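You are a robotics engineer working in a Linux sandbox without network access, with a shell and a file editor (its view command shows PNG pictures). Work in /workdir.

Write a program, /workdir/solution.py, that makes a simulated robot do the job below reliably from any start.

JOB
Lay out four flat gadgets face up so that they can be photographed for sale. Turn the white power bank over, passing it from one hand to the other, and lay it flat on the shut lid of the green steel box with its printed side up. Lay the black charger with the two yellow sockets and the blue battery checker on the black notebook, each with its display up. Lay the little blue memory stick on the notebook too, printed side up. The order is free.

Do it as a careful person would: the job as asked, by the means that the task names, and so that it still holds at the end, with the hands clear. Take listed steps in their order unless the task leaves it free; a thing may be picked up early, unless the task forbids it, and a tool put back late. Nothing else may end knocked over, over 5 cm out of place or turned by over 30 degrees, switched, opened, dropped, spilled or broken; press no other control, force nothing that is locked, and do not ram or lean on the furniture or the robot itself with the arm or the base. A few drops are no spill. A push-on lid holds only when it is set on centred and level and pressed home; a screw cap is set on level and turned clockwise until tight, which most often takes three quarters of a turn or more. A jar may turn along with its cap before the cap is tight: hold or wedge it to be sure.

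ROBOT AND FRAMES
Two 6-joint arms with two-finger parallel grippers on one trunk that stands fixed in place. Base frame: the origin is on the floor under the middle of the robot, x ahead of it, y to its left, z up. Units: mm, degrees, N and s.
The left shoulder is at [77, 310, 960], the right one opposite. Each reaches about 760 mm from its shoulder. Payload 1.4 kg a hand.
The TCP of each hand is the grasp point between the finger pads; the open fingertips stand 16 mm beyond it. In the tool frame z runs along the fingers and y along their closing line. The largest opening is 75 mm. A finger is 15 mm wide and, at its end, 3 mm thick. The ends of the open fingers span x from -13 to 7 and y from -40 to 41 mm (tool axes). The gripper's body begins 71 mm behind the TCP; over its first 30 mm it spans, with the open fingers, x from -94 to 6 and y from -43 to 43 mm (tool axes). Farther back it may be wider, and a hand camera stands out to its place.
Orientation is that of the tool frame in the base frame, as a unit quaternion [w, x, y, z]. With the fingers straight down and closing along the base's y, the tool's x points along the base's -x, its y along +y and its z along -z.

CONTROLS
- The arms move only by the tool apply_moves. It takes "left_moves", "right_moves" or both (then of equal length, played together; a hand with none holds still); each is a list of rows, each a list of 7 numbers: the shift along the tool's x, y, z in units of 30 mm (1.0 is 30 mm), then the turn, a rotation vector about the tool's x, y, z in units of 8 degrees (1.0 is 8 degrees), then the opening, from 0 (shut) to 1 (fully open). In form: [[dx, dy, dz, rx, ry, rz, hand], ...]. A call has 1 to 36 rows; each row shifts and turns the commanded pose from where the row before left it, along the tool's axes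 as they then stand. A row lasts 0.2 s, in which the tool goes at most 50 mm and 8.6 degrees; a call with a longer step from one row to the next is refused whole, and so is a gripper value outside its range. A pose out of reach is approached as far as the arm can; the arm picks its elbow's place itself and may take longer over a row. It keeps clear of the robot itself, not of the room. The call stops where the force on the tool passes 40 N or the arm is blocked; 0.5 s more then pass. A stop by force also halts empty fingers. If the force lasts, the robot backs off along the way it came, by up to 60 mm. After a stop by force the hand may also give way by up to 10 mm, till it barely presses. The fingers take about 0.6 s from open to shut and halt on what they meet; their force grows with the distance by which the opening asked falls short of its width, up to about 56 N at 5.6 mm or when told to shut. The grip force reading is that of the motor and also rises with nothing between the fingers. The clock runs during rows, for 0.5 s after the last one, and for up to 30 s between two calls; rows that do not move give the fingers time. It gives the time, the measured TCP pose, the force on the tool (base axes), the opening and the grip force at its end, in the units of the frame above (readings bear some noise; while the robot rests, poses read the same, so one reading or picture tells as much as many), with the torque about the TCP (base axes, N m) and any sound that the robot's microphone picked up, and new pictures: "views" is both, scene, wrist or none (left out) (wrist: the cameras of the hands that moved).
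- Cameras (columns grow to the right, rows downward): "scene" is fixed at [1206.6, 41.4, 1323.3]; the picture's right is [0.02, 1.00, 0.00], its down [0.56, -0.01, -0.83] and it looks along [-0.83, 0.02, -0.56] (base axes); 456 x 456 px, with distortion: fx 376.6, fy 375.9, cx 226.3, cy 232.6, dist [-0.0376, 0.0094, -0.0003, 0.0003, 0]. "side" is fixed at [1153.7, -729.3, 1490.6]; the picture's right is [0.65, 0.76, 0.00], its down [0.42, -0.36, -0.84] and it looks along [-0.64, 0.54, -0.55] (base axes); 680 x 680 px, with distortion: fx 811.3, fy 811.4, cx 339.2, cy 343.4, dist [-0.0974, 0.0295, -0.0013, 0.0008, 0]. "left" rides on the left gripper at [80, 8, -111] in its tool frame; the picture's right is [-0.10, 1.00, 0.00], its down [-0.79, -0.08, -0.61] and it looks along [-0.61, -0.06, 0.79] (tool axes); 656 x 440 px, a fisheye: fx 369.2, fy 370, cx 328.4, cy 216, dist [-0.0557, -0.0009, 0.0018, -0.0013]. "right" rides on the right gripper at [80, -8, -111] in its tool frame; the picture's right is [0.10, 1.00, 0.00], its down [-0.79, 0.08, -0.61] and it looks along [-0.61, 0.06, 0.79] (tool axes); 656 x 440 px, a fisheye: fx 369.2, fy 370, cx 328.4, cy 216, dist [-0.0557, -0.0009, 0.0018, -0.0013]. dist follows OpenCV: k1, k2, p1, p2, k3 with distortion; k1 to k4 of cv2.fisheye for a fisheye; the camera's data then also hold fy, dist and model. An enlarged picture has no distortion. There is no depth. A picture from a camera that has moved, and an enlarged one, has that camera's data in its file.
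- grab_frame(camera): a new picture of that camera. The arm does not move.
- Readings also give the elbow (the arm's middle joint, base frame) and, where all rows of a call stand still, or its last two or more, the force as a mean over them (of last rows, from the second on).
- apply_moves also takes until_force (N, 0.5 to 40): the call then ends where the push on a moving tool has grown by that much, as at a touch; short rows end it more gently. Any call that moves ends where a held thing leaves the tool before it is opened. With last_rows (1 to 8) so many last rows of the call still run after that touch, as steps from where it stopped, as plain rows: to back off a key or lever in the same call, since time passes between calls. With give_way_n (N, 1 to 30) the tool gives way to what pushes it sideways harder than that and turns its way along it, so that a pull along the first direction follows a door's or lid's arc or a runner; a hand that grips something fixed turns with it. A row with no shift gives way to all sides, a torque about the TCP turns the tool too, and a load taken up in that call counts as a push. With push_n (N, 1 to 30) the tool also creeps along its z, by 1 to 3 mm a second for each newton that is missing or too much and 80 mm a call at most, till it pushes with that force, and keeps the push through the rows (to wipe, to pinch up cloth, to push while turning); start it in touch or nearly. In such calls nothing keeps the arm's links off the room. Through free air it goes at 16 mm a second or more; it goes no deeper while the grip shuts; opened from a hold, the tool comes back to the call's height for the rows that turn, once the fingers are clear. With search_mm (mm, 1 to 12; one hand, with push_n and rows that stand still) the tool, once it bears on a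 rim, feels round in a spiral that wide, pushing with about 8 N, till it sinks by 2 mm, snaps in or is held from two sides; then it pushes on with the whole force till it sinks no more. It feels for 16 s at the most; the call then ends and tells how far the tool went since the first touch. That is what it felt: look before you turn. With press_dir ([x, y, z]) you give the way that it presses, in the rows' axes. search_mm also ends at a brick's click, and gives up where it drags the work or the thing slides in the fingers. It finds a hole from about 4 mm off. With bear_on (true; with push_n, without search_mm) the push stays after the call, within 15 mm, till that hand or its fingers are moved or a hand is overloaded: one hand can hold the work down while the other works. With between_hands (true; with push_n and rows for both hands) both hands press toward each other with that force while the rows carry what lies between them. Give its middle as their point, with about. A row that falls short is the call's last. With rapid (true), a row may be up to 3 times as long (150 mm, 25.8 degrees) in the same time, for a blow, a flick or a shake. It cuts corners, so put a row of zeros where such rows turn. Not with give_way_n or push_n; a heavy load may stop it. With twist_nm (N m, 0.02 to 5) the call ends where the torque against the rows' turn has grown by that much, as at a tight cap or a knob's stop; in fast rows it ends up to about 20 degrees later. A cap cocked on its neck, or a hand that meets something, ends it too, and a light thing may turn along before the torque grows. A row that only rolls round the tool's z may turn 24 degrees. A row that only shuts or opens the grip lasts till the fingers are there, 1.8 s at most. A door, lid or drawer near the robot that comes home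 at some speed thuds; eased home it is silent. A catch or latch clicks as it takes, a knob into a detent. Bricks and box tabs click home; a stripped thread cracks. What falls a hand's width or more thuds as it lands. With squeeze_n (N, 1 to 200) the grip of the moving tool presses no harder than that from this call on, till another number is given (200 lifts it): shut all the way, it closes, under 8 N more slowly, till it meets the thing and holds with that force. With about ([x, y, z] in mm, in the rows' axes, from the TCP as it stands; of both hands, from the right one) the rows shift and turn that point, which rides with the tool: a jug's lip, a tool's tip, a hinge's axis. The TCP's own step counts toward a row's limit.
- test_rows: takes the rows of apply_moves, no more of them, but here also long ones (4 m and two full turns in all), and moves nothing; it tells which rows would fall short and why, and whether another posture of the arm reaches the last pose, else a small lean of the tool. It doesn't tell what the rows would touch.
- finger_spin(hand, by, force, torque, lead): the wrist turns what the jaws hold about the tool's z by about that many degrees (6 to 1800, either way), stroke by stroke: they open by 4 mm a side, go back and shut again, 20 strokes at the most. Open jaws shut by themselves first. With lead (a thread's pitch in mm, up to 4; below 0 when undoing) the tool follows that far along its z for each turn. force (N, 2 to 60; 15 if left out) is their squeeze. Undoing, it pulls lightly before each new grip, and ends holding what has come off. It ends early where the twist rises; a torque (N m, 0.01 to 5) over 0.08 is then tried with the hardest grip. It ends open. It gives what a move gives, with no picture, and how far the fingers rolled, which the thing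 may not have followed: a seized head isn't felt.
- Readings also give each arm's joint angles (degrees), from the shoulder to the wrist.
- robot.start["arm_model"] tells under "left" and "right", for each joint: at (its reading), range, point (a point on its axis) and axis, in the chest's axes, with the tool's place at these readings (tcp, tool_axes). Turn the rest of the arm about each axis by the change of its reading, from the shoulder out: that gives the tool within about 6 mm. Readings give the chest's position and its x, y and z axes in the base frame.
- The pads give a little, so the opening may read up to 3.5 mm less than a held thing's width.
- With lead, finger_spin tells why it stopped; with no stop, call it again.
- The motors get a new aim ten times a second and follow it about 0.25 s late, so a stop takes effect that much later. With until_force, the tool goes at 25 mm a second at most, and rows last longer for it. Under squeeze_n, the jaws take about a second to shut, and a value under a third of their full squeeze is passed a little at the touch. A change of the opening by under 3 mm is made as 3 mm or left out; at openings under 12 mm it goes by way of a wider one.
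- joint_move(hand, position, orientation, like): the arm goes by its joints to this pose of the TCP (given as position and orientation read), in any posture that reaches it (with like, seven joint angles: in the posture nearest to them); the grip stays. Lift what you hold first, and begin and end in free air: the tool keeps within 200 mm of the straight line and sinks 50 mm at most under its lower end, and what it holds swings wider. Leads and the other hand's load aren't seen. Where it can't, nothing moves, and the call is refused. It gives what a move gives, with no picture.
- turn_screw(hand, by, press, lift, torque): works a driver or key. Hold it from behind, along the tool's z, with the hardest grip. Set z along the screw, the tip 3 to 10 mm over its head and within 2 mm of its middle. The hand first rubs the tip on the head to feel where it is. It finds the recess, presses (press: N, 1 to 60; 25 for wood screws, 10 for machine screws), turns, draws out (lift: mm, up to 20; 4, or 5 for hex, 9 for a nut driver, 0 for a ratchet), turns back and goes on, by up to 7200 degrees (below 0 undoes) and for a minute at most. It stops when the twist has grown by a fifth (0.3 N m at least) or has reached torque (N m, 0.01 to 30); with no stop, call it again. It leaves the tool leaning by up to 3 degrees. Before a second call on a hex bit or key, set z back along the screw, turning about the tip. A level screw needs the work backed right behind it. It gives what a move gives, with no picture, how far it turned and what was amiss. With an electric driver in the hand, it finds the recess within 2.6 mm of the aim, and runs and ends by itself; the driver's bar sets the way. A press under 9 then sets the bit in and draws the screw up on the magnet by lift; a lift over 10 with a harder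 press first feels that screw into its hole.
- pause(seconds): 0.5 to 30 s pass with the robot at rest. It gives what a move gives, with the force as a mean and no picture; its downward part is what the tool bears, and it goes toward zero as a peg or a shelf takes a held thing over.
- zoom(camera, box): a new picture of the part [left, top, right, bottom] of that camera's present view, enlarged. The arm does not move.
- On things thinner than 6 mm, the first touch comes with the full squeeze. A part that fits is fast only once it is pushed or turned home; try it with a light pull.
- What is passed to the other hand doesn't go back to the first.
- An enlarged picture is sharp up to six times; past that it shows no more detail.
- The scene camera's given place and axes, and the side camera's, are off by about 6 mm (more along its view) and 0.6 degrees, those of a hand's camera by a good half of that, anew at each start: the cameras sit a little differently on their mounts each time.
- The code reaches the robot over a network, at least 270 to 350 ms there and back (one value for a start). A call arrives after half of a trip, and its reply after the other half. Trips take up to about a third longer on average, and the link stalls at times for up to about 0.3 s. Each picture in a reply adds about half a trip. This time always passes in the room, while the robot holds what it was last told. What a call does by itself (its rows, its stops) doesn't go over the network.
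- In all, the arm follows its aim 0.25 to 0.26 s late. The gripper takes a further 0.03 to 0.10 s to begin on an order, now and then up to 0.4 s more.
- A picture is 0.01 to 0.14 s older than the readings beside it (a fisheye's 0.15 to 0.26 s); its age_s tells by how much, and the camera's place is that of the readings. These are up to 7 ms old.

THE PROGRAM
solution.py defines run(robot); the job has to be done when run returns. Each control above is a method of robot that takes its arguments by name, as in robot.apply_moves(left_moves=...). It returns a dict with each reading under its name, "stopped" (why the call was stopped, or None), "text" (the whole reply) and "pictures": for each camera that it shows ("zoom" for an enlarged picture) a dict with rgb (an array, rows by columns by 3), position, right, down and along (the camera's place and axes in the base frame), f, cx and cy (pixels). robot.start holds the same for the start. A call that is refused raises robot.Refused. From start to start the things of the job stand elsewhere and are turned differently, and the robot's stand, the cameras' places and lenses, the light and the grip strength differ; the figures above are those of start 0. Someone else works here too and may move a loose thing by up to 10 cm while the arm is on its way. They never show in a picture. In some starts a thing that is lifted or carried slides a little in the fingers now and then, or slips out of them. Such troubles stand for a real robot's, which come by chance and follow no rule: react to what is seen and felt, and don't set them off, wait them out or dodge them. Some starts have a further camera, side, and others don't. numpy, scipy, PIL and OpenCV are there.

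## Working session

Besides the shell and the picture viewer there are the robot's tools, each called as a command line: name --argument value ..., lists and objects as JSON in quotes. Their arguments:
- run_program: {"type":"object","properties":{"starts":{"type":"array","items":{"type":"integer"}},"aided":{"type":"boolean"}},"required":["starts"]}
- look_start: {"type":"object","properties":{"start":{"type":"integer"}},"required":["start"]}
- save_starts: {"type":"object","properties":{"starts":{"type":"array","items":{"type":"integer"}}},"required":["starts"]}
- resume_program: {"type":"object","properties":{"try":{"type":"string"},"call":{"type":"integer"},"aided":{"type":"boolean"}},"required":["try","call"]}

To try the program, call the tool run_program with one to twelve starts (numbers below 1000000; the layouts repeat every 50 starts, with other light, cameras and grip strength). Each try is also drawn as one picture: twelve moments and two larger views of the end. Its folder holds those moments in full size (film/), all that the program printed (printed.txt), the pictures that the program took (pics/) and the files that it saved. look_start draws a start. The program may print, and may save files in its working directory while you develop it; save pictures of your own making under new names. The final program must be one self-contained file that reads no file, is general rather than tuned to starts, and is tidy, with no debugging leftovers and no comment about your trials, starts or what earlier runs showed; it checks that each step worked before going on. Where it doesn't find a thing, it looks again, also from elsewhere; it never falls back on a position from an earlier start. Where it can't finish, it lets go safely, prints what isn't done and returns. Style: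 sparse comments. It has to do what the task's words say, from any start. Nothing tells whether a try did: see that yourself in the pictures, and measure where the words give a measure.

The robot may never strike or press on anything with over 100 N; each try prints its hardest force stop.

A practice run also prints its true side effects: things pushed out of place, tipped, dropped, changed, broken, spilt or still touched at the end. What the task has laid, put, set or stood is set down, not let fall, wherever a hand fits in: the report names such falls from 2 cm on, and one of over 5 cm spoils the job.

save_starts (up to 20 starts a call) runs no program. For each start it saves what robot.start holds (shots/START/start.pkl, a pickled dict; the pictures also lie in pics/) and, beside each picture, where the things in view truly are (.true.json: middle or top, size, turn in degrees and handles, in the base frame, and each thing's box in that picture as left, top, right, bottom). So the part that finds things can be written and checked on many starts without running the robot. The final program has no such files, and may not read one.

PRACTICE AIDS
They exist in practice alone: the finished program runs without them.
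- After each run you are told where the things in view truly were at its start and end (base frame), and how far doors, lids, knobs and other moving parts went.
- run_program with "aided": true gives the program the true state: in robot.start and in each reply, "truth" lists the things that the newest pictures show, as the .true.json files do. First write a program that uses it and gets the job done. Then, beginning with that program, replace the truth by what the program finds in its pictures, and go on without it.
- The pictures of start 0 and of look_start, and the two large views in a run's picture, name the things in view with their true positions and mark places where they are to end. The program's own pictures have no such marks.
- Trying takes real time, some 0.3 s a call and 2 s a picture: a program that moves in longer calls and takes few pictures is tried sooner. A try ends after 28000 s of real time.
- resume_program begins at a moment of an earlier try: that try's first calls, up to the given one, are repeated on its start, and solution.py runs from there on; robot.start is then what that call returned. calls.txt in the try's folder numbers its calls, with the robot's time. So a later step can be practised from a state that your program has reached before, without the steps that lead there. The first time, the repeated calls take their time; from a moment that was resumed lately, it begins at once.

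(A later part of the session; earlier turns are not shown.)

View /workdir/v/a.png

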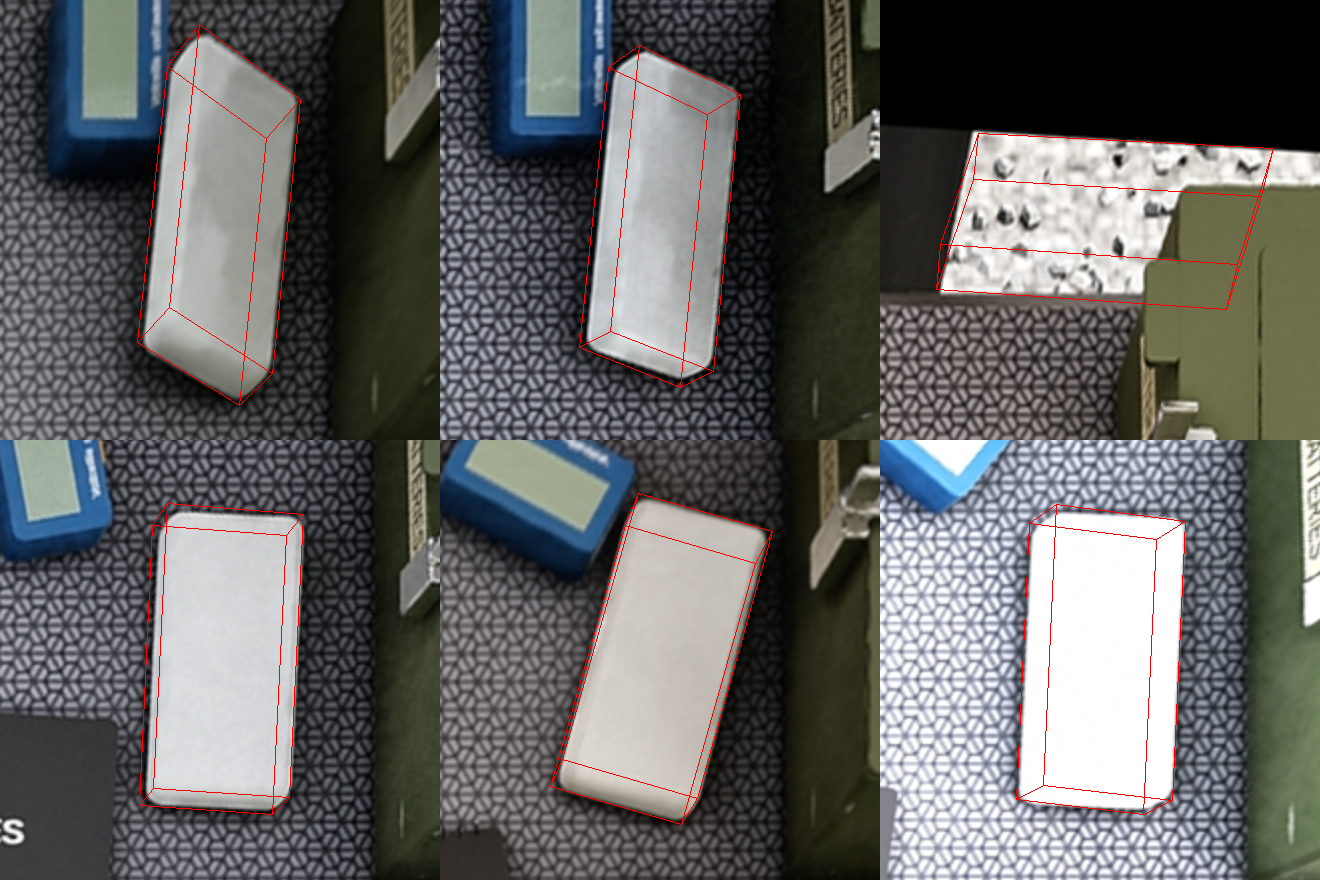

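```bash
cd /workdir; wc -l src/*.py; cat dev/mk.sh; cat src/a_geom.py src/b_camera.py
```

```text
  162 src/a_geom.py
  217 src/b_camera.py
  311 src/c_things.py
  331 src/d_world.py
  293 src/e_arm.py
  485 src/f_job.py
 1799 total
#!/bin/bash
cd /workdir; cat src/[a-f]_*.py > solution.py; [ "$1" = final ] || cat dev/z_log.py >> solution.py
python3 -c "import ast;ast.parse(open('solution.py').read())" && python3 -m pyflakes solution.py 2>/dev/null; wc -l solution.py
"""Lays three gadgets on the notebook and turns the power bank over onto the box lid."""
import itertools
from collections import Counter
from dataclasses import dataclass

import cv2
import numpy as np
from scipy.optimize import least_squares
from scipy.spatial.transform import Rotation

TABLE = 720.0
UP = np.array([0.0, 0.0, 1.0])
SIDE = {"left": 1, "right": -1}


# ---------------------------------------------------------------- geometry

def turn(vector):
    return Rotation.from_rotvec(np.asarray(vector, float), degrees=True).as_matrix()


def turn_vector(R):
    return Rotation.from_matrix(R).as_rotvec(degrees=True)


def about(axis, degrees):
    c, s = np.cos(np.radians(degrees)), np.sin(np.radians(degrees))
    i, j = (axis + 1) % 3, (axis + 2) % 3
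    R = np.zeros(np.shape(degrees) + (3, 3))
    R[..., axis, axis] = 1
    R[..., i, i], R[..., i, j], R[..., j, i], R[..., j, j] = c, -s, s, c
    return R


def frame(R=np.eye(3), p=(0, 0, 0)):
    R, p = np.asarray(R), np.asarray(p)
    T = np.zeros(np.broadcast_shapes(R.shape[:-2], p.shape[:-1]) + (4, 4))
    T[..., :3, :3], T[..., :3, 3], T[..., 3, 3] = R, p, 1
    return T


def stack(*parts):
    return np.stack(np.broadcast_arrays(*parts), -1).astype(float)


def flat(x, y, z, yaw):
    return frame(about(2, yaw), stack(x, y, z))


def yaw_of(T):
    return np.degrees(np.arctan2(T[..., 1, 0], T[..., 0, 0]))


def place(T, points):
    return points @ np.swapaxes(T[..., :3, :3], -1, -2) + T[..., None, :3, 3]


def shifted(T, by):
    return frame(T[..., :3, :3], T[..., :3, 3] + by)


def tool_frame(p, azimuth, tilt):
    """Fingers down, leaning out by tilt toward azimuth."""
    return frame(about(2, azimuth) @ about(1, 180 - np.asarray(tilt)), p)


def grid(*axes):
    return np.stack(np.meshgrid(*axes, indexing="ij"), -1).reshape(-1, len(axes)).astype(float)


def spread(half, step):
    n = int(half / step + 1e-6)
    return np.arange(-n, n + 1) * step


def distance(A, B):
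    return np.linalg.norm(A[..., :3, 3] - B[..., :3, 3], axis=-1)


def inv(T):
    R = np.swapaxes(T[..., :3, :3], -1, -2)
    return frame(R, -(R @ T[..., :3, 3:])[..., 0])


# ---------------------------------------------------------------- arm model

WRIST = np.array([44.0, 0.0, 166.3])
FLANGE = about(1, 90)
UPPER_ARM, FOREARM, FOREARM_BEND, PALM, SHOULDER = 264.0, 252.2, 13.76, 74.0, 20.0
JOINT_LOW = np.array([-140, -88, FOREARM_BEND, -88, -88, -118])
JOINT_HIGH = np.array([140, 118, 175, 88, 88, 118])


def arm_root(hand):
    return np.array([60.0, 300.0 * SIDE[hand], 960.0])


def joints_of(hand, T):
    R = T[..., :3, :3]
    w = T[..., :3, 3] - R @ WRIST - arm_root(hand)
    swing = np.degrees(np.arctan2(w[..., 1], w[..., 0]))
    M = about(2, -swing) @ R @ FLANGE.T
    pitch = np.arctan2(-M[..., 2, 0], M[..., 0, 0])
    out = np.hypot(w[..., 0], w[..., 1]) - SHOULDER - PALM * np.cos(pitch)
    rise = w[..., 2] + PALM * np.sin(pitch)
    cosine = (out ** 2 + rise ** 2 - UPPER_ARM ** 2 - FOREARM ** 2) / (2 * UPPER_ARM * FOREARM)
    bend = np.arccos(np.clip(cosine, -1, 1))
    lift = np.degrees(np.arctan2(out, rise) - np.arctan2(FOREARM * np.sin(bend), UPPER_ARM + FOREARM * np.cos(bend)))
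    elbow = np.degrees(bend) + FOREARM_BEND
    return stack(swing, lift, elbow, np.degrees(pitch) + 90 - lift - elbow,
                 np.degrees(np.arcsin(np.clip(M[..., 1, 0], -1, 1))),
                 np.degrees(np.arctan2(-M[..., 1, 2], M[..., 1, 1])))


def tool_of(hand, q):
    swing, lift, elbow, wrist, yaw, roll = np.moveaxis(q, -1, 0)
    angles = np.radians(stack(lift, lift + elbow - FOREARM_BEND, lift + elbow + wrist))
    lengths = np.array([UPPER_ARM, FOREARM, PALM])
    w = stack(SHOULDER + np.sin(angles) @ lengths, 0, np.cos(angles) @ lengths)
    R = about(2, swing) @ about(1, lift + elbow + wrist - 90) @ about(2, yaw) @ about(0, roll) @ FLANGE
    return frame(R, arm_root(hand) + (about(2, swing) @ w[..., None])[..., 0] + R @ WRIST)


def joint_room(q):
    """Degrees left to the nearest joint limit; a stretched elbow counts as one."""
    return np.minimum((q - JOINT_LOW) * [1, 1, 0.4, 1, 1, 1] - [0, 0, 4, 0, 0, 0], JOINT_HIGH - q).min(-1)


def levers(q):
    """How far the hand's middle stands out from each joint that bears its weight, in metres."""
    lift, elbow, wrist = np.moveaxis(np.radians(q[..., 1:4]), -1, 0)
    hand = (PALM + 66) * np.sin(lift + elbow + wrist)
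    fore = hand + FOREARM * np.sin(lift + elbow - np.radians(FOREARM_BEND))
    return stack(0, fore + UPPER_ARM * np.sin(lift), fore, hand, 0, 0) / 1000


def read_pose(reply, hand):
    w, x, y, z = reply[hand + "_orientation"]
    return frame(Rotation.from_quat([x, y, z, w]).as_matrix(), reply[hand + "_position"])


def rows_between(poses, grip):
    steps = np.linalg.norm(twist(poses[:-1], poses[1:]).reshape(-1, 2, 3), axis=2)
    counts = 1 + (steps / [48, 8.3]).max(1).astype(int)
    poses = np.concatenate([poses[:1], *(between(a, b, np.arange(1, n + 1) / n)
                                         for a, b, n in zip(poses, poses[1:], counts))])
    steps = inv(poses[:-1]) @ poses[1:]
    return np.c_[steps[:, :3, 3] / 30, turn_vector(steps[:, :3, :3]) / 8, np.full(len(steps), grip)].tolist()


def between(A, B, s):
    s = np.asarray(s)[:, None]
    return frame(A[:3, :3] @ turn(s * turn_vector(A[:3, :3].T @ B[:3, :3])), A[:3, 3] + s * (B[:3, 3] - A[:3, 3]))


def twist(A, B):
    """Shift and turn, in base axes, that lead from A to B."""
    return np.concatenate([B[..., :3, 3] - A[..., :3, 3], turn_vector(B[..., :3, :3] @ inv(A)[..., :3, :3])], -1)


def twisted(T, by):
    return frame(turn(by[..., 3:]) @ T[..., :3, :3], T[..., :3, 3] + by[..., :3])


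# ---------------------------------------------------------------- cameras

MAT_PITCH = 14.05
MAT_WAVES = np.array([k / MAT_PITCH * about(2, a)[:2, 0] for k, first in ((3, 0), (3 ** 0.5, 30))
                      for a in (first, first + 60, first + 120)])
WORK_LOW, WORK_HIGH = np.array([170.0, -560.0]), np.array([830.0, 420.0])

# Rim of a finger as its camera sees it, in tool axes; y counts outward from the pad.
FINGER_RIM = np.array([[13, 18.3, -58.2], [7, 7, -15], [6.7, 2, 12.9], [6.3, 0, 13.3], [-3.7, 0, 15.2],
                       [-24.7, 1.3, -1]])
FINGER_HULL = np.r_[FINGER_RIM, [[-47, 0, -31], [-94, 0, -65], [-94, 28, -65], [13, 28, -65]]]
PALM_HULL = grid((-94, 10), (-45, 45), (-67, -100))


def camera_of(picture):
    u, _, vt = np.linalg.svd(np.array([picture["right"], picture["down"], picture["along"]], float).T)
    return frame(u @ vt, picture["position"])


def camera_mount(hand):
    R = Rotation.from_matrix([[0.0971, -0.7871, -0.6092], [0.9953, 0.0768, 0.0594], [0, -0.6121, 0.7908]]).as_matrix()
    if hand == "left":
        R = np.diag([1, -1, 1]) @ R @ np.diag([-1, 1, 1])
    return frame(R, [80, 8 * SIDE[hand], -111])


def project(picture, points):
    """Pixels of points given in camera axes, and whether the picture holds them."""
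    x, y, z = np.moveaxis(points, -1, 0)
    r = np.hypot(x, y) + 1e-9
    k = picture.get("dist")
    if picture.get("model") == "fisheye":
        t = np.arctan2(r, z)
        t2 = t * t
        scale = t * (1 + t2 * (k[0] + t2 * (k[1] + t2 * (k[2] + t2 * k[3])))) / r
    else:
        scale = 1 / np.maximum(z, 1)
        if k is not None:
            r2 = (r * scale) ** 2
            scale = scale * (1 + r2 * (k[0] + r2 * k[1]))
    u, v = picture["cx"] + picture["f"] * x * scale, picture["cy"] + picture.get("fy", picture["f"]) * y * scale
    rows, columns = picture["rgb"].shape[:2]
    inside = (z > 0.2 * r) & (u > 1) & (u < columns - 2) & (v > 1) & (v < rows - 2)
    return np.stack([u, v], -1).astype(np.float32), inside


def sample(image, pixels, mode=cv2.INTER_LINEAR):
    pixels = np.asarray(pixels, np.float32)
    count = pixels.size // 2
    packed = np.zeros((-(-count // 1024) * 1024, 2), np.float32)
    packed[:count] = pixels.reshape(-1, 2)
    values = cv2.remap(image, packed.reshape(-1, 1024, 2), None, mode)
    return values.reshape((-1,) + image.shape[2:])[:count].reshape(pixels.shape[:-1] + image.shape[2:])


def blur(image, sigma):
    return cv2.GaussianBlur(np.asarray(image, np.float32), (0, 0), sigma)


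def ramp(value, low, high):
    return np.clip((value - low) / (high - low), 0, 1).astype(np.float32)


def disc(size):
    size = 2 * max(1, round(size / 2)) + 1
    return cv2.getStructuringElement(cv2.MORPH_ELLIPSE, (size, size))


def log_gray(picture):
    return np.log(picture["rgb"].mean(2, dtype=np.float32) + 10)


def zoom_boxes(picture):
    """Boxes that cover the work area at a little over a pixel a millimetre."""
    camera = camera_of(picture)
    x, y = grid(*[np.arange(a, b + 1, 20) for a, b in zip(WORK_LOW + 20, WORK_HIGH)]).T
    tops = grid(np.arange(260, 600, 20), np.arange(100, 400, 20), (TABLE + 75,))
    uv, inside = project(picture, place(inv(camera), np.r_[stack(x, y, TABLE), tops]))
    uv, limit = uv[inside], np.array(picture["rgb"].shape[1::-1])
    ray = np.r_[(WORK_LOW + WORK_HIGH) / 2, TABLE] - camera[:3, 3]
    size = int(min(limit.min(), limit[0] * 1.1 * picture["f"] * -ray[2] / (ray @ ray)))
    low, high = uv.min(0), uv.max(0)
    counts = np.ceil((high - low - 6) / (size - 6)).astype(int)
    corners = np.clip(grid(*map(np.linspace, low, high - size, counts)), 0, limit - size).astype(int)
    return [[*c.tolist(), *(c + size).tolist()] for c in corners if ((uv > c) & (uv < c + size)).all(1).sum() > 10]


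def stitch(tiles):
    f = np.mean([t["f"] for t in tiles])
    shape = np.array(tiles[0]["rgb"].shape[1::-1])
    low = np.min([-np.array([t["cx"], t["cy"]]) * f / t["f"] for t in tiles], 0)
    high = np.max([(shape - [t["cx"], t["cy"]]) * f / t["f"] for t in tiles], 0)
    size = tuple((high - low).astype(int).tolist())
    across, down = (np.minimum(np.arange(n), np.arange(n)[::-1]).astype(np.float32) for n in shape)
    fade, total, weight = np.minimum(down[:, None], across), 0, 0
    for t in tiles:
        k = f / t["f"]
        M = np.array([[k, 0, -t["cx"] * k - low[0]], [0, k, -t["cy"] * k - low[1]]])
        w = cv2.warpAffine(fade, M, size)
        rgb = cv2.warpAffine(t["rgb"], M, size, flags=cv2.INTER_CUBIC, borderMode=cv2.BORDER_REPLICATE)
        total, weight = total + rgb * w[..., None], weight + w
    rgb = (total / np.maximum(weight, 1e-3)[..., None]).astype(np.uint8)
    return dict(rgb=rgb, f=f, cx=-low[0], cy=-low[1], blind=(weight < 1).astype(np.uint8))


def finger_points(points, width, side):
    return (points + [0, width / 2, 0]) * [1, side, 1]


def mask_hand(picture, mount, width, load=None):
    """Marks the gripper, and what it holds, as blind spots of a hand's picture."""
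    blind = np.zeros(picture["rgb"].shape[:2], np.uint8)
    fingers = [finger_points(FINGER_HULL, width, side) for side in (-1, 1)]
    for hull in [PALM_HULL, *fingers] + ([] if load is None else [load]):
        dense = (hull[:, None, None] + (hull - hull[:, None])[:, :, None] * np.linspace(0, 1, 6)[:, None])
        uv, _ = project(picture, place(inv(mount), dense.reshape(-1, 3)))
        cv2.fillConvexPoly(blind, cv2.convexHull(uv.astype(np.int32)), 1)
    return dict(picture, blind=cv2.dilate(blind, disc(6)))


def fit_mount(hand, shots):
    """Where a hand's camera sits, from the outline of the fingers in (picture, opening) pairs."""
    mount = camera_mount(hand)
    pieces = [(a + (b - a) * (np.arange(n)[:, None] + 0.5) / n, (b - a) * 0.01)
              for a, b, n in zip(FINGER_RIM[:-1], FINGER_RIM[1:], (30, 30, 10, 10, 30))]
    rim = np.concatenate([np.stack([p, p + step], 1) for p, step in pieces])
    shift = np.zeros(3)
    for step, reach, depth, gap in ((0.75, 9, 12, 1.4), (0.3, 1.2, 2.4, 1), (0.15, 0.45, 0.9, 1)):
        shifts = shift + grid(spread(reach, step), spread(reach, step), spread(depth, 2 * step))
        score = 0
        for (picture, width), side in itertools.product(shots, (-1, 1)):
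            gray = blur(log_gray(picture), 0.7 * gap)
            uv, _ = project(picture, place(inv(mount), finger_points(rim, width, side)) - shifts[:, None, None])
            along = uv[..., 1, :] - uv[..., 0, :]
            out = gap * along[..., ::-1] * [-side, side] / np.linalg.norm(along, axis=-1, keepdims=True)
            contrast = sample(gray, uv[..., 0, :] + out) - sample(gray, uv[..., 0, :] - out)
            runs = np.clip(contrast, -0.25, 0.25).reshape(len(shifts), -1, 10).mean(-1)
            score = score + np.maximum(runs, -0.7 * runs).mean(-1)   # the ground may be darker than the fingers
        shift = shifts[score.argmax()]
    return mount @ frame(p=shift)


def on_plane(picture, camera, X, Y, z):
    uv, inside = project(picture, ((stack(X, Y, z) - camera[:3, 3]) @ camera[:3, :3]).astype(np.float32))
    if "blind" in picture:
        inside &= sample(picture["blind"], uv, cv2.INTER_NEAREST) == 0
    return uv, inside


def sharp_zone(picture, camera, least):
    """Coarse cells of the table that the picture shows with so many pixels a square millimetre."""
    X, Y = np.meshgrid(np.arange(150, 950, 10.0), np.arange(-650, 650, 10.0), indexing="ij")
    uv, inside = on_plane(picture, camera, X, Y, TABLE)
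    a, b = np.gradient(uv, 10.0, axis=(0, 1))
    inside &= np.abs(a[..., 0] * b[..., 1] - a[..., 1] * b[..., 0]) > least
    return stack(X[inside], Y[inside])


def mat_response(gray, seen, low):
    """Strength and phase of each wave of the mat's pattern, in cells of 4 mm, from a 1 mm top view."""
    def cells(image):
        return blur(cv2.resize(image, (image.shape[1] // 4, image.shape[0] // 4), interpolation=cv2.INTER_AREA), 1.6)

    detail = (gray - blur(gray, 3)) * seen
    energy = np.sqrt(cells(detail * detail)) + 0.02
    x, y = (low[i] + np.arange(gray.shape[i]) for i in (0, 1))
    waves = []
    for kx, ky in MAT_WAVES:
        carrier = np.outer(*(np.exp(-2j * np.pi * phase).astype(np.complex64) for phase in (kx * x, ky * y)))
        waves.append((cells(detail * carrier.real) + 1j * cells(detail * carrier.imag)) / energy)
    waves = np.array(waves)
    return waves, ramp(np.linalg.norm(waves, axis=0), 0.25, 0.4)


def level_camera(picture, camera):
    """True turn and height of a camera, from the regular pattern of the mat; None where that isn't clear."""
    zone = sharp_zone(picture, camera, 0.35)
    if len(zone) < 40 or np.ptp(zone, axis=0).min() < 60:
        return None
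    low, cells = zone.min(0), (np.ptp(zone, axis=0) // 4).astype(int)
    X, Y = np.meshgrid(*(low[i] + np.arange(4 * cells[i]) for i in (0, 1)), indexing="ij")
    gray, camera = log_gray(picture), camera.copy()
    if camera[2, 3] - TABLE < 150:
        gray = blur(gray, 0.8)
    for lag in (2, 2, 2, 5, 12, 25, None):
        uv, seen = on_plane(picture, camera, X, Y, TABLE)
        waves, weight = mat_response(cv2.remap(gray, uv, None, cv2.INTER_CUBIC, borderMode=cv2.BORDER_REPLICATE),
                                     seen, low)
        waves = waves * weight
        if lag is None:
            order = np.abs(waves[:3].sum((1, 2))) / (np.abs(waves[:3]).sum((1, 2)) + 1e-6)
            return camera if order.mean() > 0.85 and weight.sum() > 250 else None
        ray = stack(X[::4, ::4] + 1.5, Y[::4, ::4] + 1.5, TABLE) - camera[:3, 3]
        slope = ray[..., :2] / ray[..., 2:]
        moves = [np.cross(axis, ray) for axis in np.eye(3)] + [UP]
        phase = 2 * np.pi * np.einsum("kc,xycp->kxyp", MAT_WAVES,
                                      np.stack([m[..., :2] - slope * m[..., 2:] for m in moves], -1))
        A, change = [], []
        for a, b in ((np.s_[:, :-lag:2, ::2], np.s_[:, lag::2, ::2]), (np.s_[:, ::2, :-lag:2], np.s_[:, ::2, lag::2])):
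            product = waves[b] * waves[a].conj()
            strong = np.abs(product) > 0.005
            A.append((phase[b] - phase[a])[strong])
            change.append(product[strong])
        A, change = np.concatenate(A), np.concatenate(change)
        if len(change) >= 100:
            x = robust_solve(A, np.angle(change), np.abs(change), 0.2, np.diag([1, 1, 1, 1e-5]))
            camera = frame(turn(np.degrees(x[:3])) @ camera[:3, :3], camera[:3, 3] + x[3] * UP)


def robust_solve(A, b, weight, scale, prior, pull=0):
    w = weight
    for _ in range(5):
        x = np.linalg.solve((A.T * w) @ A + prior, (A.T * w) @ b + pull)
        w = weight / (1 + ((b - A @ x) / scale) ** 2)
    return x
```

```bash
cd /workdir; cat src/c_things.py
```

```text
# ---------------------------------------------------------------- finding things

@dataclass(frozen=True, eq=False)
class Kind:
    name: str
    size: tuple         # of the body: length, width, height
    corner: float       # radius of the upright edges
    bevel: float        # radius of the level edges
    weight: float       # N
    tone: str           # the colour by which it stands out
    marks: tuple = ()   # light patches on its face: x from, x to, y from, y to


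CHARGER = Kind("charger", (102, 58, 33), 7, 3, 2.4, "dark",
               ((-30, 25, -18, 22), (34.5, 44.5, 6, 22), (-42, -37, -10, 16), (33.5, 45.5, -23, -19.5),
                (33.5, 45.5, -1.5, 2), (-29, 25, -23.3, -20.3)))
CHECKER = Kind("checker", (84, 50, 18), 5, 2, 0.9, "blue", ((-33.5, 33.5, -9.5, 17), (-27, 27, -20.7, -16.5)))
STICK = Kind("memory stick", (46, 18, 9), 3, 2, 0.1, "indigo", ((-14, 5, -2.5, 2.5),))
BANK = Kind("power bank", (140, 68, 16), 8, 3, 2.5, "white")
NOTEBOOK = Kind("notebook", (210, 148, 13), 4, 0, 3, "plain", ((41, 52, -30, 26),))
BOX = Kind("box", (234, 158, 73), 8, 1, 15, "green")
GADGETS, SUPPORTS = (CHARGER, CHECKER, STICK), (NOTEBOOK, BOX)
LEAST_FIT = {CHARGER: 0.72, CHECKER: 0.72, STICK: 0.6, BANK: 0.66, NOTEBOOK: 0.68, BOX: 0.66}
# The line of print: its box, the step to the bare face beside it, and whether it is lighter (1) or darker (-1).
PRINTS = {BANK: ((-39.7, -37.7, -15, 15), (4.5, 0), -1), STICK: ((-13, 4, -1.5, 1.5), (0, 4.5), 1)}
LEAST_PRINT = {BANK: 0.04, STICK: 0.06}
PROUD = {CHARGER: (1, 1, 3, 3), CHECKER: (0, 0, 2, 0), STICK: (0, 12, 0, 0), NOTEBOOK: (0, 0, 0, 7)}


def bounds_of(kind):
    """Low and high corner of a thing in its own axes, with plug, sockets or spiral."""
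    back, front, right, left = PROUD.get(kind, (0, 0, 0, 0))
    half = np.array(kind.size) / 2
    return -half - [back, right, 0], half + [front, left, 0]


def corners_of(kind, T, margin=0.0):
    low, high = bounds_of(kind)
    return place(T, grid(*zip(low - margin, high + margin)))


class View:
    """A picture redrawn on a level plane as seen from above, with a map for each tone."""

    def __init__(self, picture, camera, low, high, cell, height=TABLE, neutral=None):
        self.eye, self.low, self.cell, self.height = camera[:3, 3], np.asarray(low, float), cell, height
        X, Y = np.meshgrid(*(np.arange(a, b, cell) for a, b in zip(low, high)), indexing="ij")
        uv, seen = on_plane(picture, camera, X, Y, height)
        self.seen = seen.astype(np.float32)
        self.rgb = cv2.remap(picture["rgb"], uv, None, cv2.INTER_CUBIC, borderMode=cv2.BORDER_REPLICATE)
        log = np.log(self.rgb.astype(np.float32) + 10)
        self.gray = log.mean(2)
        light = cv2.morphologyEx(blur(self.gray, 0.4 / cell), cv2.MORPH_CLOSE, disc(4 / cell))
        lines = cv2.morphologyEx(light - blur(self.gray, 0.4 / cell), cv2.MORPH_CLOSE, disc(6 / cell))
        lines = cv2.morphologyEx(lines, cv2.MORPH_OPEN, disc(5 / cell))
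        if neutral is None:
            neutral = np.median(log[seen & (lines >= np.percentile(lines[seen], 70))], 0) if seen.any() else np.zeros(3)
        self.neutral = neutral
        red, green, blue = np.moveaxis(blur(log, 0.6 / cell) - neutral, 2, 0)
        rough = max(0.08, np.percentile(lines[seen], 75)) if seen.any() else 1
        smooth = 1 - ramp(lines / rough, 0.2, 0.5)
        shade = light - neutral.mean()
        hue = dict(blue=ramp(blue - red, 0.35, 0.7), green=ramp(green - blue, 0.12, 0.3))
        plain = smooth * (1 - np.maximum(hue["blue"], hue["green"]))
        clipped = ramp(blur(self.rgb[..., 2], 0.6 / cell), 222, 240)   # too bright to tell the blues apart
        reddish = ramp((blue - green) / np.maximum(blue - red, 0.1), 0.41, 0.48)
        indigo = ramp(blue - red, 0.2, 0.45) * np.maximum(reddish, clipped)
        self.tones = dict(hue, indigo=cv2.morphologyEx(indigo, cv2.MORPH_CLOSE, disc(8 / cell)),
                          white=plain * ramp(shade, 0.05, 0.35),
                          dark=np.maximum(plain * ramp(-shade, -0.5, -0.1), ramp(-shade, 0.2, 0.7) * (1 - hue["blue"])),
                          plain=plain * (1 - 0.5 * ramp(shade, -0.1, 0.3)))
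        if cell == 1:
            mat = mat_response(self.gray, self.seen, self.low)[1]
            self.tones["mat"] = cv2.resize(mat, self.gray.shape[::-1])
        bluer, greener = (blue - red).astype(np.float32), 2 * (green - blue).astype(np.float32)
        self.edges = dict(blue=bluer, indigo=bluer, green=greener, white=self.gray, dark=-light,
                          plain=0.5 * smooth - 0.5 * light, any=log)

    def pixels(self, points):
        ray = points - self.eye
        spot = self.eye[:2] + ray[..., :2] * ((self.height - self.eye[2]) / np.minimum(ray[..., 2:], -1))
        return ((spot - self.low) / self.cell)[..., ::-1]

    def shadow(self, solids):
        mask = np.zeros(self.seen.shape, np.uint8)
        for points in solids:
            cv2.fillConvexPoly(mask, cv2.convexHull(np.clip(self.pixels(points), -2e4, 2e4).astype(np.int32)), 1)
        return mask


def outline(kind, T, eye, spacing):
    """Points on the straight runs of a body's silhouette, and their outward directions."""
    half = np.array(kind.size) / 2
    points, normals = [], []
    for axis, side in itertools.product((0, 1), (-1, 1)):
        n = max(2, round((kind.size[1 - axis] - 2 * kind.corner) / spacing))
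        along = ((np.arange(n) + 0.5) / n * 2 - 1) * (half[1 - axis] - kind.corner)
        normal = side * np.eye(3)[axis]
        points.append(along[:, None] * np.eye(3)[1 - axis] + normal * (half[axis] - kind.bevel))
        normals.append(np.tile(normal, (n, 1)))
    points, normals = np.concatenate(points), np.concatenate(normals)
    ray = place(inv(T), eye[None]) - points
    out, up = (ray * normals).sum(-1, keepdims=True), ray[..., 2:]
    graze = (normals * up - UP * out) / np.hypot(out, up)
    level = 1 if kind is NOTEBOOK else np.sign(graze[..., 2:])
    points = points + kind.bevel * graze + UP * level * (half[2] - kind.bevel)
    return place(T, points), normals @ np.swapaxes(T[..., :3, :3], -1, -2)


def marked(kind, x, y):
    return sum((ramp(np.minimum(x - x0, x1 - x), -1, 1) * ramp(np.minimum(y - y0, y1 - y), -1, 1)
                for x0, x1, y0, y1 in kind.marks), 0 * x)


def mean_at(view, seen, image, points, doubt=0.0):
    pixels = view.pixels(points)
    weight = sample(seen, pixels)
    return ((sample(image, pixels) * weight).mean(-1) + 0.15 * doubt) / (weight.mean(-1) + 0.15)


def fill(view, seen, kind, T):
    x, y = grid(*(np.linspace(-1, 1, n) * (s / 2 - kind.bevel - 1.5) for s, n in zip(kind.size, (9, 5)))).T
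    face = stack(x, y, kind.size[2] / 2)[marked(kind, x, y) < 0.5]
    return mean_at(view, seen, view.tones[kind.tone], place(T, face))


def match(view, seen, kind, T):
    """How well the tone fills the body and ends at its outline, from 0 to 1, for many poses."""
    tone, gap = view.tones[kind.tone], 1.5 + kind.size[1] / 40
    rim, out = outline(kind, T, view.eye, kind.size[1] / 5)
    inner = mean_at(view, seen, tone, np.concatenate([rim - gap * out, rim - 1.6 * gap * out], -2))
    outer = mean_at(view, seen, tone, np.concatenate([rim + gap * out, rim + 2.5 * gap * out], -2), 0.3)
    return (0.65 * inner + 0.35 * fill(view, seen, kind, T) - outer + 0.04) / 0.87


def face_match(view, seen, kind, T, gap=1.0):
    """How much of the rims of its markings the top face shows, from 0 to 1, for many poses."""
    points, normals = [], []
    for x0, x1, y0, y1 in kind.marks:
        ring = np.array([[x0, y0, 0], [x1, y0, 0], [x1, y1, 0], [x0, y1, 0], [x0, y0, 0]])
        for a, b in zip(ring, ring[1:]):
            length = np.linalg.norm(b - a)
            n = max(1, round(length / 3.5))
            points.append(a + (b - a) * (np.arange(n)[:, None] + 0.5) / n + UP * kind.size[2] / 2)
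            normals.append(np.tile(np.cross(b - a, UP) / length, (n, 1)))
    points, normals = np.concatenate(points), np.concatenate(normals)
    inner, outer = (view.pixels(place(T, points + side * gap * normals)) for side in (-1, 1))
    gray, weight = blur(view.gray, 0.6 * gap / view.cell), sample(seen, inner)
    contrast = sample(gray, inner) - sample(gray, outer)
    contrast = contrast / (np.abs(contrast) + 0.08)
    return 1.3 * (contrast * weight).sum(-1) / np.maximum(weight.sum(-1), 0.6 * len(points))


def rim_match(view, kind, T):
    """How much of the outline shows as an edge of any colour, for many poses; the ends count as much as the sides."""
    rim, out = outline(kind, T, view.eye, 6)
    inner, outer = (view.pixels(rim + side * 2.5 * out) for side in (-1, 1))
    colours, weight = blur(view.edges["any"], 1 / view.cell), sample(view.seen, inner) * sample(view.seen, outer)
    contrast = np.abs(sample(colours, inner) - sample(colours, outer)).max(-1)
    ends = np.abs((out * T[..., None, :3, 0]).sum(-1))
    return (weight * (1 + ends) * contrast / (contrast + 0.15)).sum(-1) / ((weight * (1 + ends)).sum(-1) + 10)


def end_match(view, kind, T, edges):
    """How sharply the end that faces the eye stands out, from 0 to 1, for many poses."""
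    x, y, z = np.array(kind.size) / 2
    near = np.sign(place(inv(T), view.eye[None])[..., :1])
    rise, run = np.linspace(kind.bevel + 2 - z, z - kind.bevel - 2, 5), np.linspace(kind.corner - y, y - kind.corner, 6)
    back, foot = x - 0.8 * kind.corner, 0.4 * kind.bevel
    rim = np.concatenate([stack(back, -y, rise), stack(back, y, rise), stack(x - foot, run, foot - z)])
    out = np.repeat([[0, -1, 0], [0, 1, 0], [0.5, 0, -0.8]], [5, 5, 6], 0)
    image, score = blur(view.edges[edges], 0.8 / view.cell), 0
    for gap in (1, 2.5):
        inner, outer = (view.pixels(place(T, (rim + side * gap * out) * stack(near[..., 0], 1, 1))) for side in (-1, 1))
        contrast = sample(image, inner) - sample(image, outer)
        if edges == "any":
            contrast = 1.3 * np.abs(contrast).max(-1)
        contrast = contrast * sample(view.seen, inner) * sample(view.seen, outer)
        score = score + 0.65 * (contrast / (np.abs(contrast) + 0.3)).mean(-1)
    return score


def print_strength(view, seen, kind, T):
    """How strongly a line of print stands out from the top face toward either end, and whether both ends are in view."""
    (x0, x1, y0, y1), (dx, dy), sign = PRINTS[kind]
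    x, y = grid(np.linspace(x0, x1, 13), np.linspace(y0, y1, 13)).T
    poses = T @ flat(0, 0, 0, np.array([0, 180]))[:, None] @ frame(p=spread(1.5, 0.125)[:, None] * [dx, dy, 0])
    strips = np.array([view.pixels(place(poses, stack(x + k * dx, y + k * dy, kind.size[2] / 2))) for k in (0, -1, 1)])
    shown = sample(seen, strips).min(0)
    line, *flanks = sign * (sample(view.gray, strips) * shown).sum(-1) / np.maximum(shown.sum(-1), 0.4 * len(x))
    return float((line - np.maximum(*flanks)).max()), bool(shown.mean((1, 2)).min() > 0.6)


def snap(view, seen, kind, T, edges, sigma=(8, 8, 0, 0, 0, 6), reaches=(4, 2.5, 1.5, 1.5)):
    """Draws a pose onto the edges in the view; sigma (mm, degrees) is its freedom in its own axes."""
    run = np.linspace(-0.5, 0.5, 13) * min(16, kind.size[1] / 2)
    start, free = T, np.array(sigma) > 0
    prior = np.diag(1 / np.array(sigma, float)[free] ** 2)
    for reach in reaches:
        rim, out = outline(kind, T, view.eye, np.ptp(run))
        offsets = spread(reach + 1, 0.25)
        strips = rim[:, None, None] + offsets[:, None, None] * out[:, None, None] + \
            run[:, None] * np.cross(T[:3, 2], out)[:, None, None]
        pixels = view.pixels(strips)
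        shown = sample(seen, pixels).min(1)
        share = shown / (shown.sum(1, keepdims=True) + 1e-6)
        profile = np.einsum("nor...,nr->no...", sample(view.edges[edges], pixels), share)
        fall = profile[:, :-8] - profile[:, 8:]
        fall = np.abs(fall).max(-1) if edges == "any" else np.maximum(fall, 0)
        offsets = offsets[4:-4]
        peak = (fall * (1 - 0.3 * (offsets / reach) ** 2)).argmax(1)
        top = fall[np.arange(len(peak)), peak]
        near = np.maximum(fall - 0.7 * top[:, None], 0) * (np.abs(offsets - offsets[peak, None]) < 1.3)
        error = near @ offsets / (near.sum(1) + 1e-9)
        weight = ramp(top, 0.04, 0.25) * shown.mean(1)
        # An edge is seen to move only across the plane that it spans with the eye.
        across = np.cross(np.cross(T[:3, 2], out), rim - view.eye)
        across = across / (across * out).sum(1, keepdims=True) @ T[:3, :3]
        A = np.c_[across, np.radians(np.cross(place(inv(T), rim), across))][:, free]
        back = inv(T) @ start
        step = np.zeros(6)
        step[free] = robust_solve(A, error, weight / 0.6 ** 2, 0.4 * reach, prior,
                                  prior @ np.r_[back[:3, 3], turn_vector(back[:3, :3])][free])
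        T = T @ frame(turn(step[3:]), step[:3])
    support = (weight * (np.abs(error - A @ step[free]) < 1)).sum()
    return T, support / max(shown.mean(1).sum(), 0.4 * len(rim))


def around(T, reach, step, swing, swing_step):
    x, y, yaw = grid(spread(reach, step), spread(reach, step), spread(swing, swing_step)).T
    return T @ flat(x, y, 0, yaw)


def best_of(poses, score):
    scores = np.concatenate([score(part) for part in np.array_split(poses, len(poses) // 2000 + 1)])
    return poses[scores.argmax()], float(scores.max())


def settle(view, seen, kind, T, reach, swing):
    """The best pose near T, and how well it fits."""
    if kind in (CHARGER, CHECKER):
        for step, swing_step, gap in ((1.5, 3, 1.5), (0.5, 1, 1), (0.25, 0.4, 1)):
            T, score = best_of(around(T, reach, step, swing, swing_step), lambda P: face_match(view, seen, kind, P, gap))
            reach, swing = 1.1 * step, 1.1 * swing_step
        return T, score * min(1.0, 0.4 + float(fill(view, seen, kind, T)))
    step, swing_step = 1 + kind.size[1] / 30, 450 / (kind.size[0] + 40)
    for _ in range(2):
        T, _ = best_of(around(T, reach, step, swing, swing_step), lambda P: match(view, seen, kind, P))
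        reach, step, swing, swing_step = step, step / 2, swing_step, swing_step / 3
    T, _ = snap(view, seen, kind, T, kind.tone)
    if kind.marks:
        T, _ = best_of(T @ flat(0, 0, 0, np.array([0, 180])), lambda P: face_match(view, seen, kind, P, 1.5))
    return T, float(match(view, seen, kind, T))


def fit_grasp(picture, mount, kind, grasp):
    """The grasp on a held thing as its hand's picture shows it; it changes only where the thing has clearly slid."""
    eye = frame(about(0, 180), (0, 0, 120))
    view, tool = View(picture, eye, (-110, -70), (110, 100), 0.5, 0), eye @ inv(mount)

    def slid(slides):
        return grasp @ inv(frame(about(1, slides[..., 2]), stack(slides[..., 0], 0, slides[..., 1])))

    def score(slides):
        T = tool @ inv(slid(slides))
        face = face_match(view, view.seen, kind, T, 1.2) if kind.marks else 0
        return rim_match(view, kind, T) + 0.6 * (end_match(view, kind, T, "any") + face) \
            - np.linalg.norm(slides / [250, 250, 90], axis=1)

    slide, _ = best_of(grid(spread(18, 2), np.arange(-6, kind.size[2], 2), spread(15, 3)), score)
    slide, best = best_of(slide + grid(spread(2, 1), spread(2, 1), spread(3, 1)), score)
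    return slid(slide) if best > score(grid(*[spread(3, 1.5)] * 2, (0,))).max() + 0.2 else grasp


def tone_seeds(view, seen, kind, z):
    x, y = grid(*(np.arange(a, b, max(4, kind.size[1] / 7)) for a, b in zip(WORK_LOW, WORK_HIGH))).T
    size = int(kind.size[1] / view.cell)
    filled = sample(cv2.blur(view.tones[kind.tone] * seen, (size, size)), view.pixels(stack(x, y, z)))
    keep = np.argsort(-filled)[:max(1, min(1500, np.count_nonzero(filled > 0.3)))]
    poses = flat(x[keep, None], y[keep, None], z, np.arange(0, 180, 12.0)).reshape(-1, 4, 4)
    return poses, np.concatenate([match(view, seen, kind, P) for P in np.array_split(poses, len(poses) // 2000 + 1)])


def face_seeds(view, seen, kind, z):
    X, Y = np.meshgrid(*(np.arange(a, b, 2.0) for a, b in zip(WORK_LOW, WORK_HIGH)), indexing="ij")
    pixels = view.pixels(stack(X, Y, z + kind.size[2] / 2))
    slopes = np.gradient(sample(blur(view.gray, 1.5 / view.cell), pixels))
    weight = sample(seen, pixels) / (np.hypot(*slopes) + 0.04)
    best, yaws = np.zeros(X.shape, np.float32), np.zeros(X.shape)
    U, V = np.meshgrid(spread(54, 2), spread(54, 2), indexing="ij")
    for yaw in range(0, 360, 6):
        kernels = np.gradient(marked(kind, *np.moveaxis(stack(U, V) @ about(2, yaw)[:2, :2], 2, 0)))
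        score = sum(cv2.filter2D(s * weight, -1, k) for s, k in zip(slopes, kernels)) / np.hypot(*kernels).sum()
        yaws[score > best] = yaw
        best = np.maximum(best, score)
    peaks = best >= cv2.dilate(best, disc(4))
    return flat(X[peaks], Y[peaks], z, yaws[peaks]), best[peaks]


def candidates(view, seen, kind, base=TABLE, count=4):
    """The best few poses of a thing anywhere in the view, each with its fit."""
    by_face = kind in (CHARGER, CHECKER)
    poses, scores = (face_seeds if by_face else tone_seeds)(view, seen, kind, base + kind.size[2] / 2)
    found = []
    while len(found) < count and scores.max() > 0.15:
        seed = poses[scores.argmax()]
        found.append(settle(view, seen, kind, seed, *((3, 6) if by_face else (max(4, kind.size[1] / 7), 12))))
        scores[distance(poses, seed) < kind.size[1] / 2] = 0
    return sorted(found, key=lambda fit: -fit[1])
```

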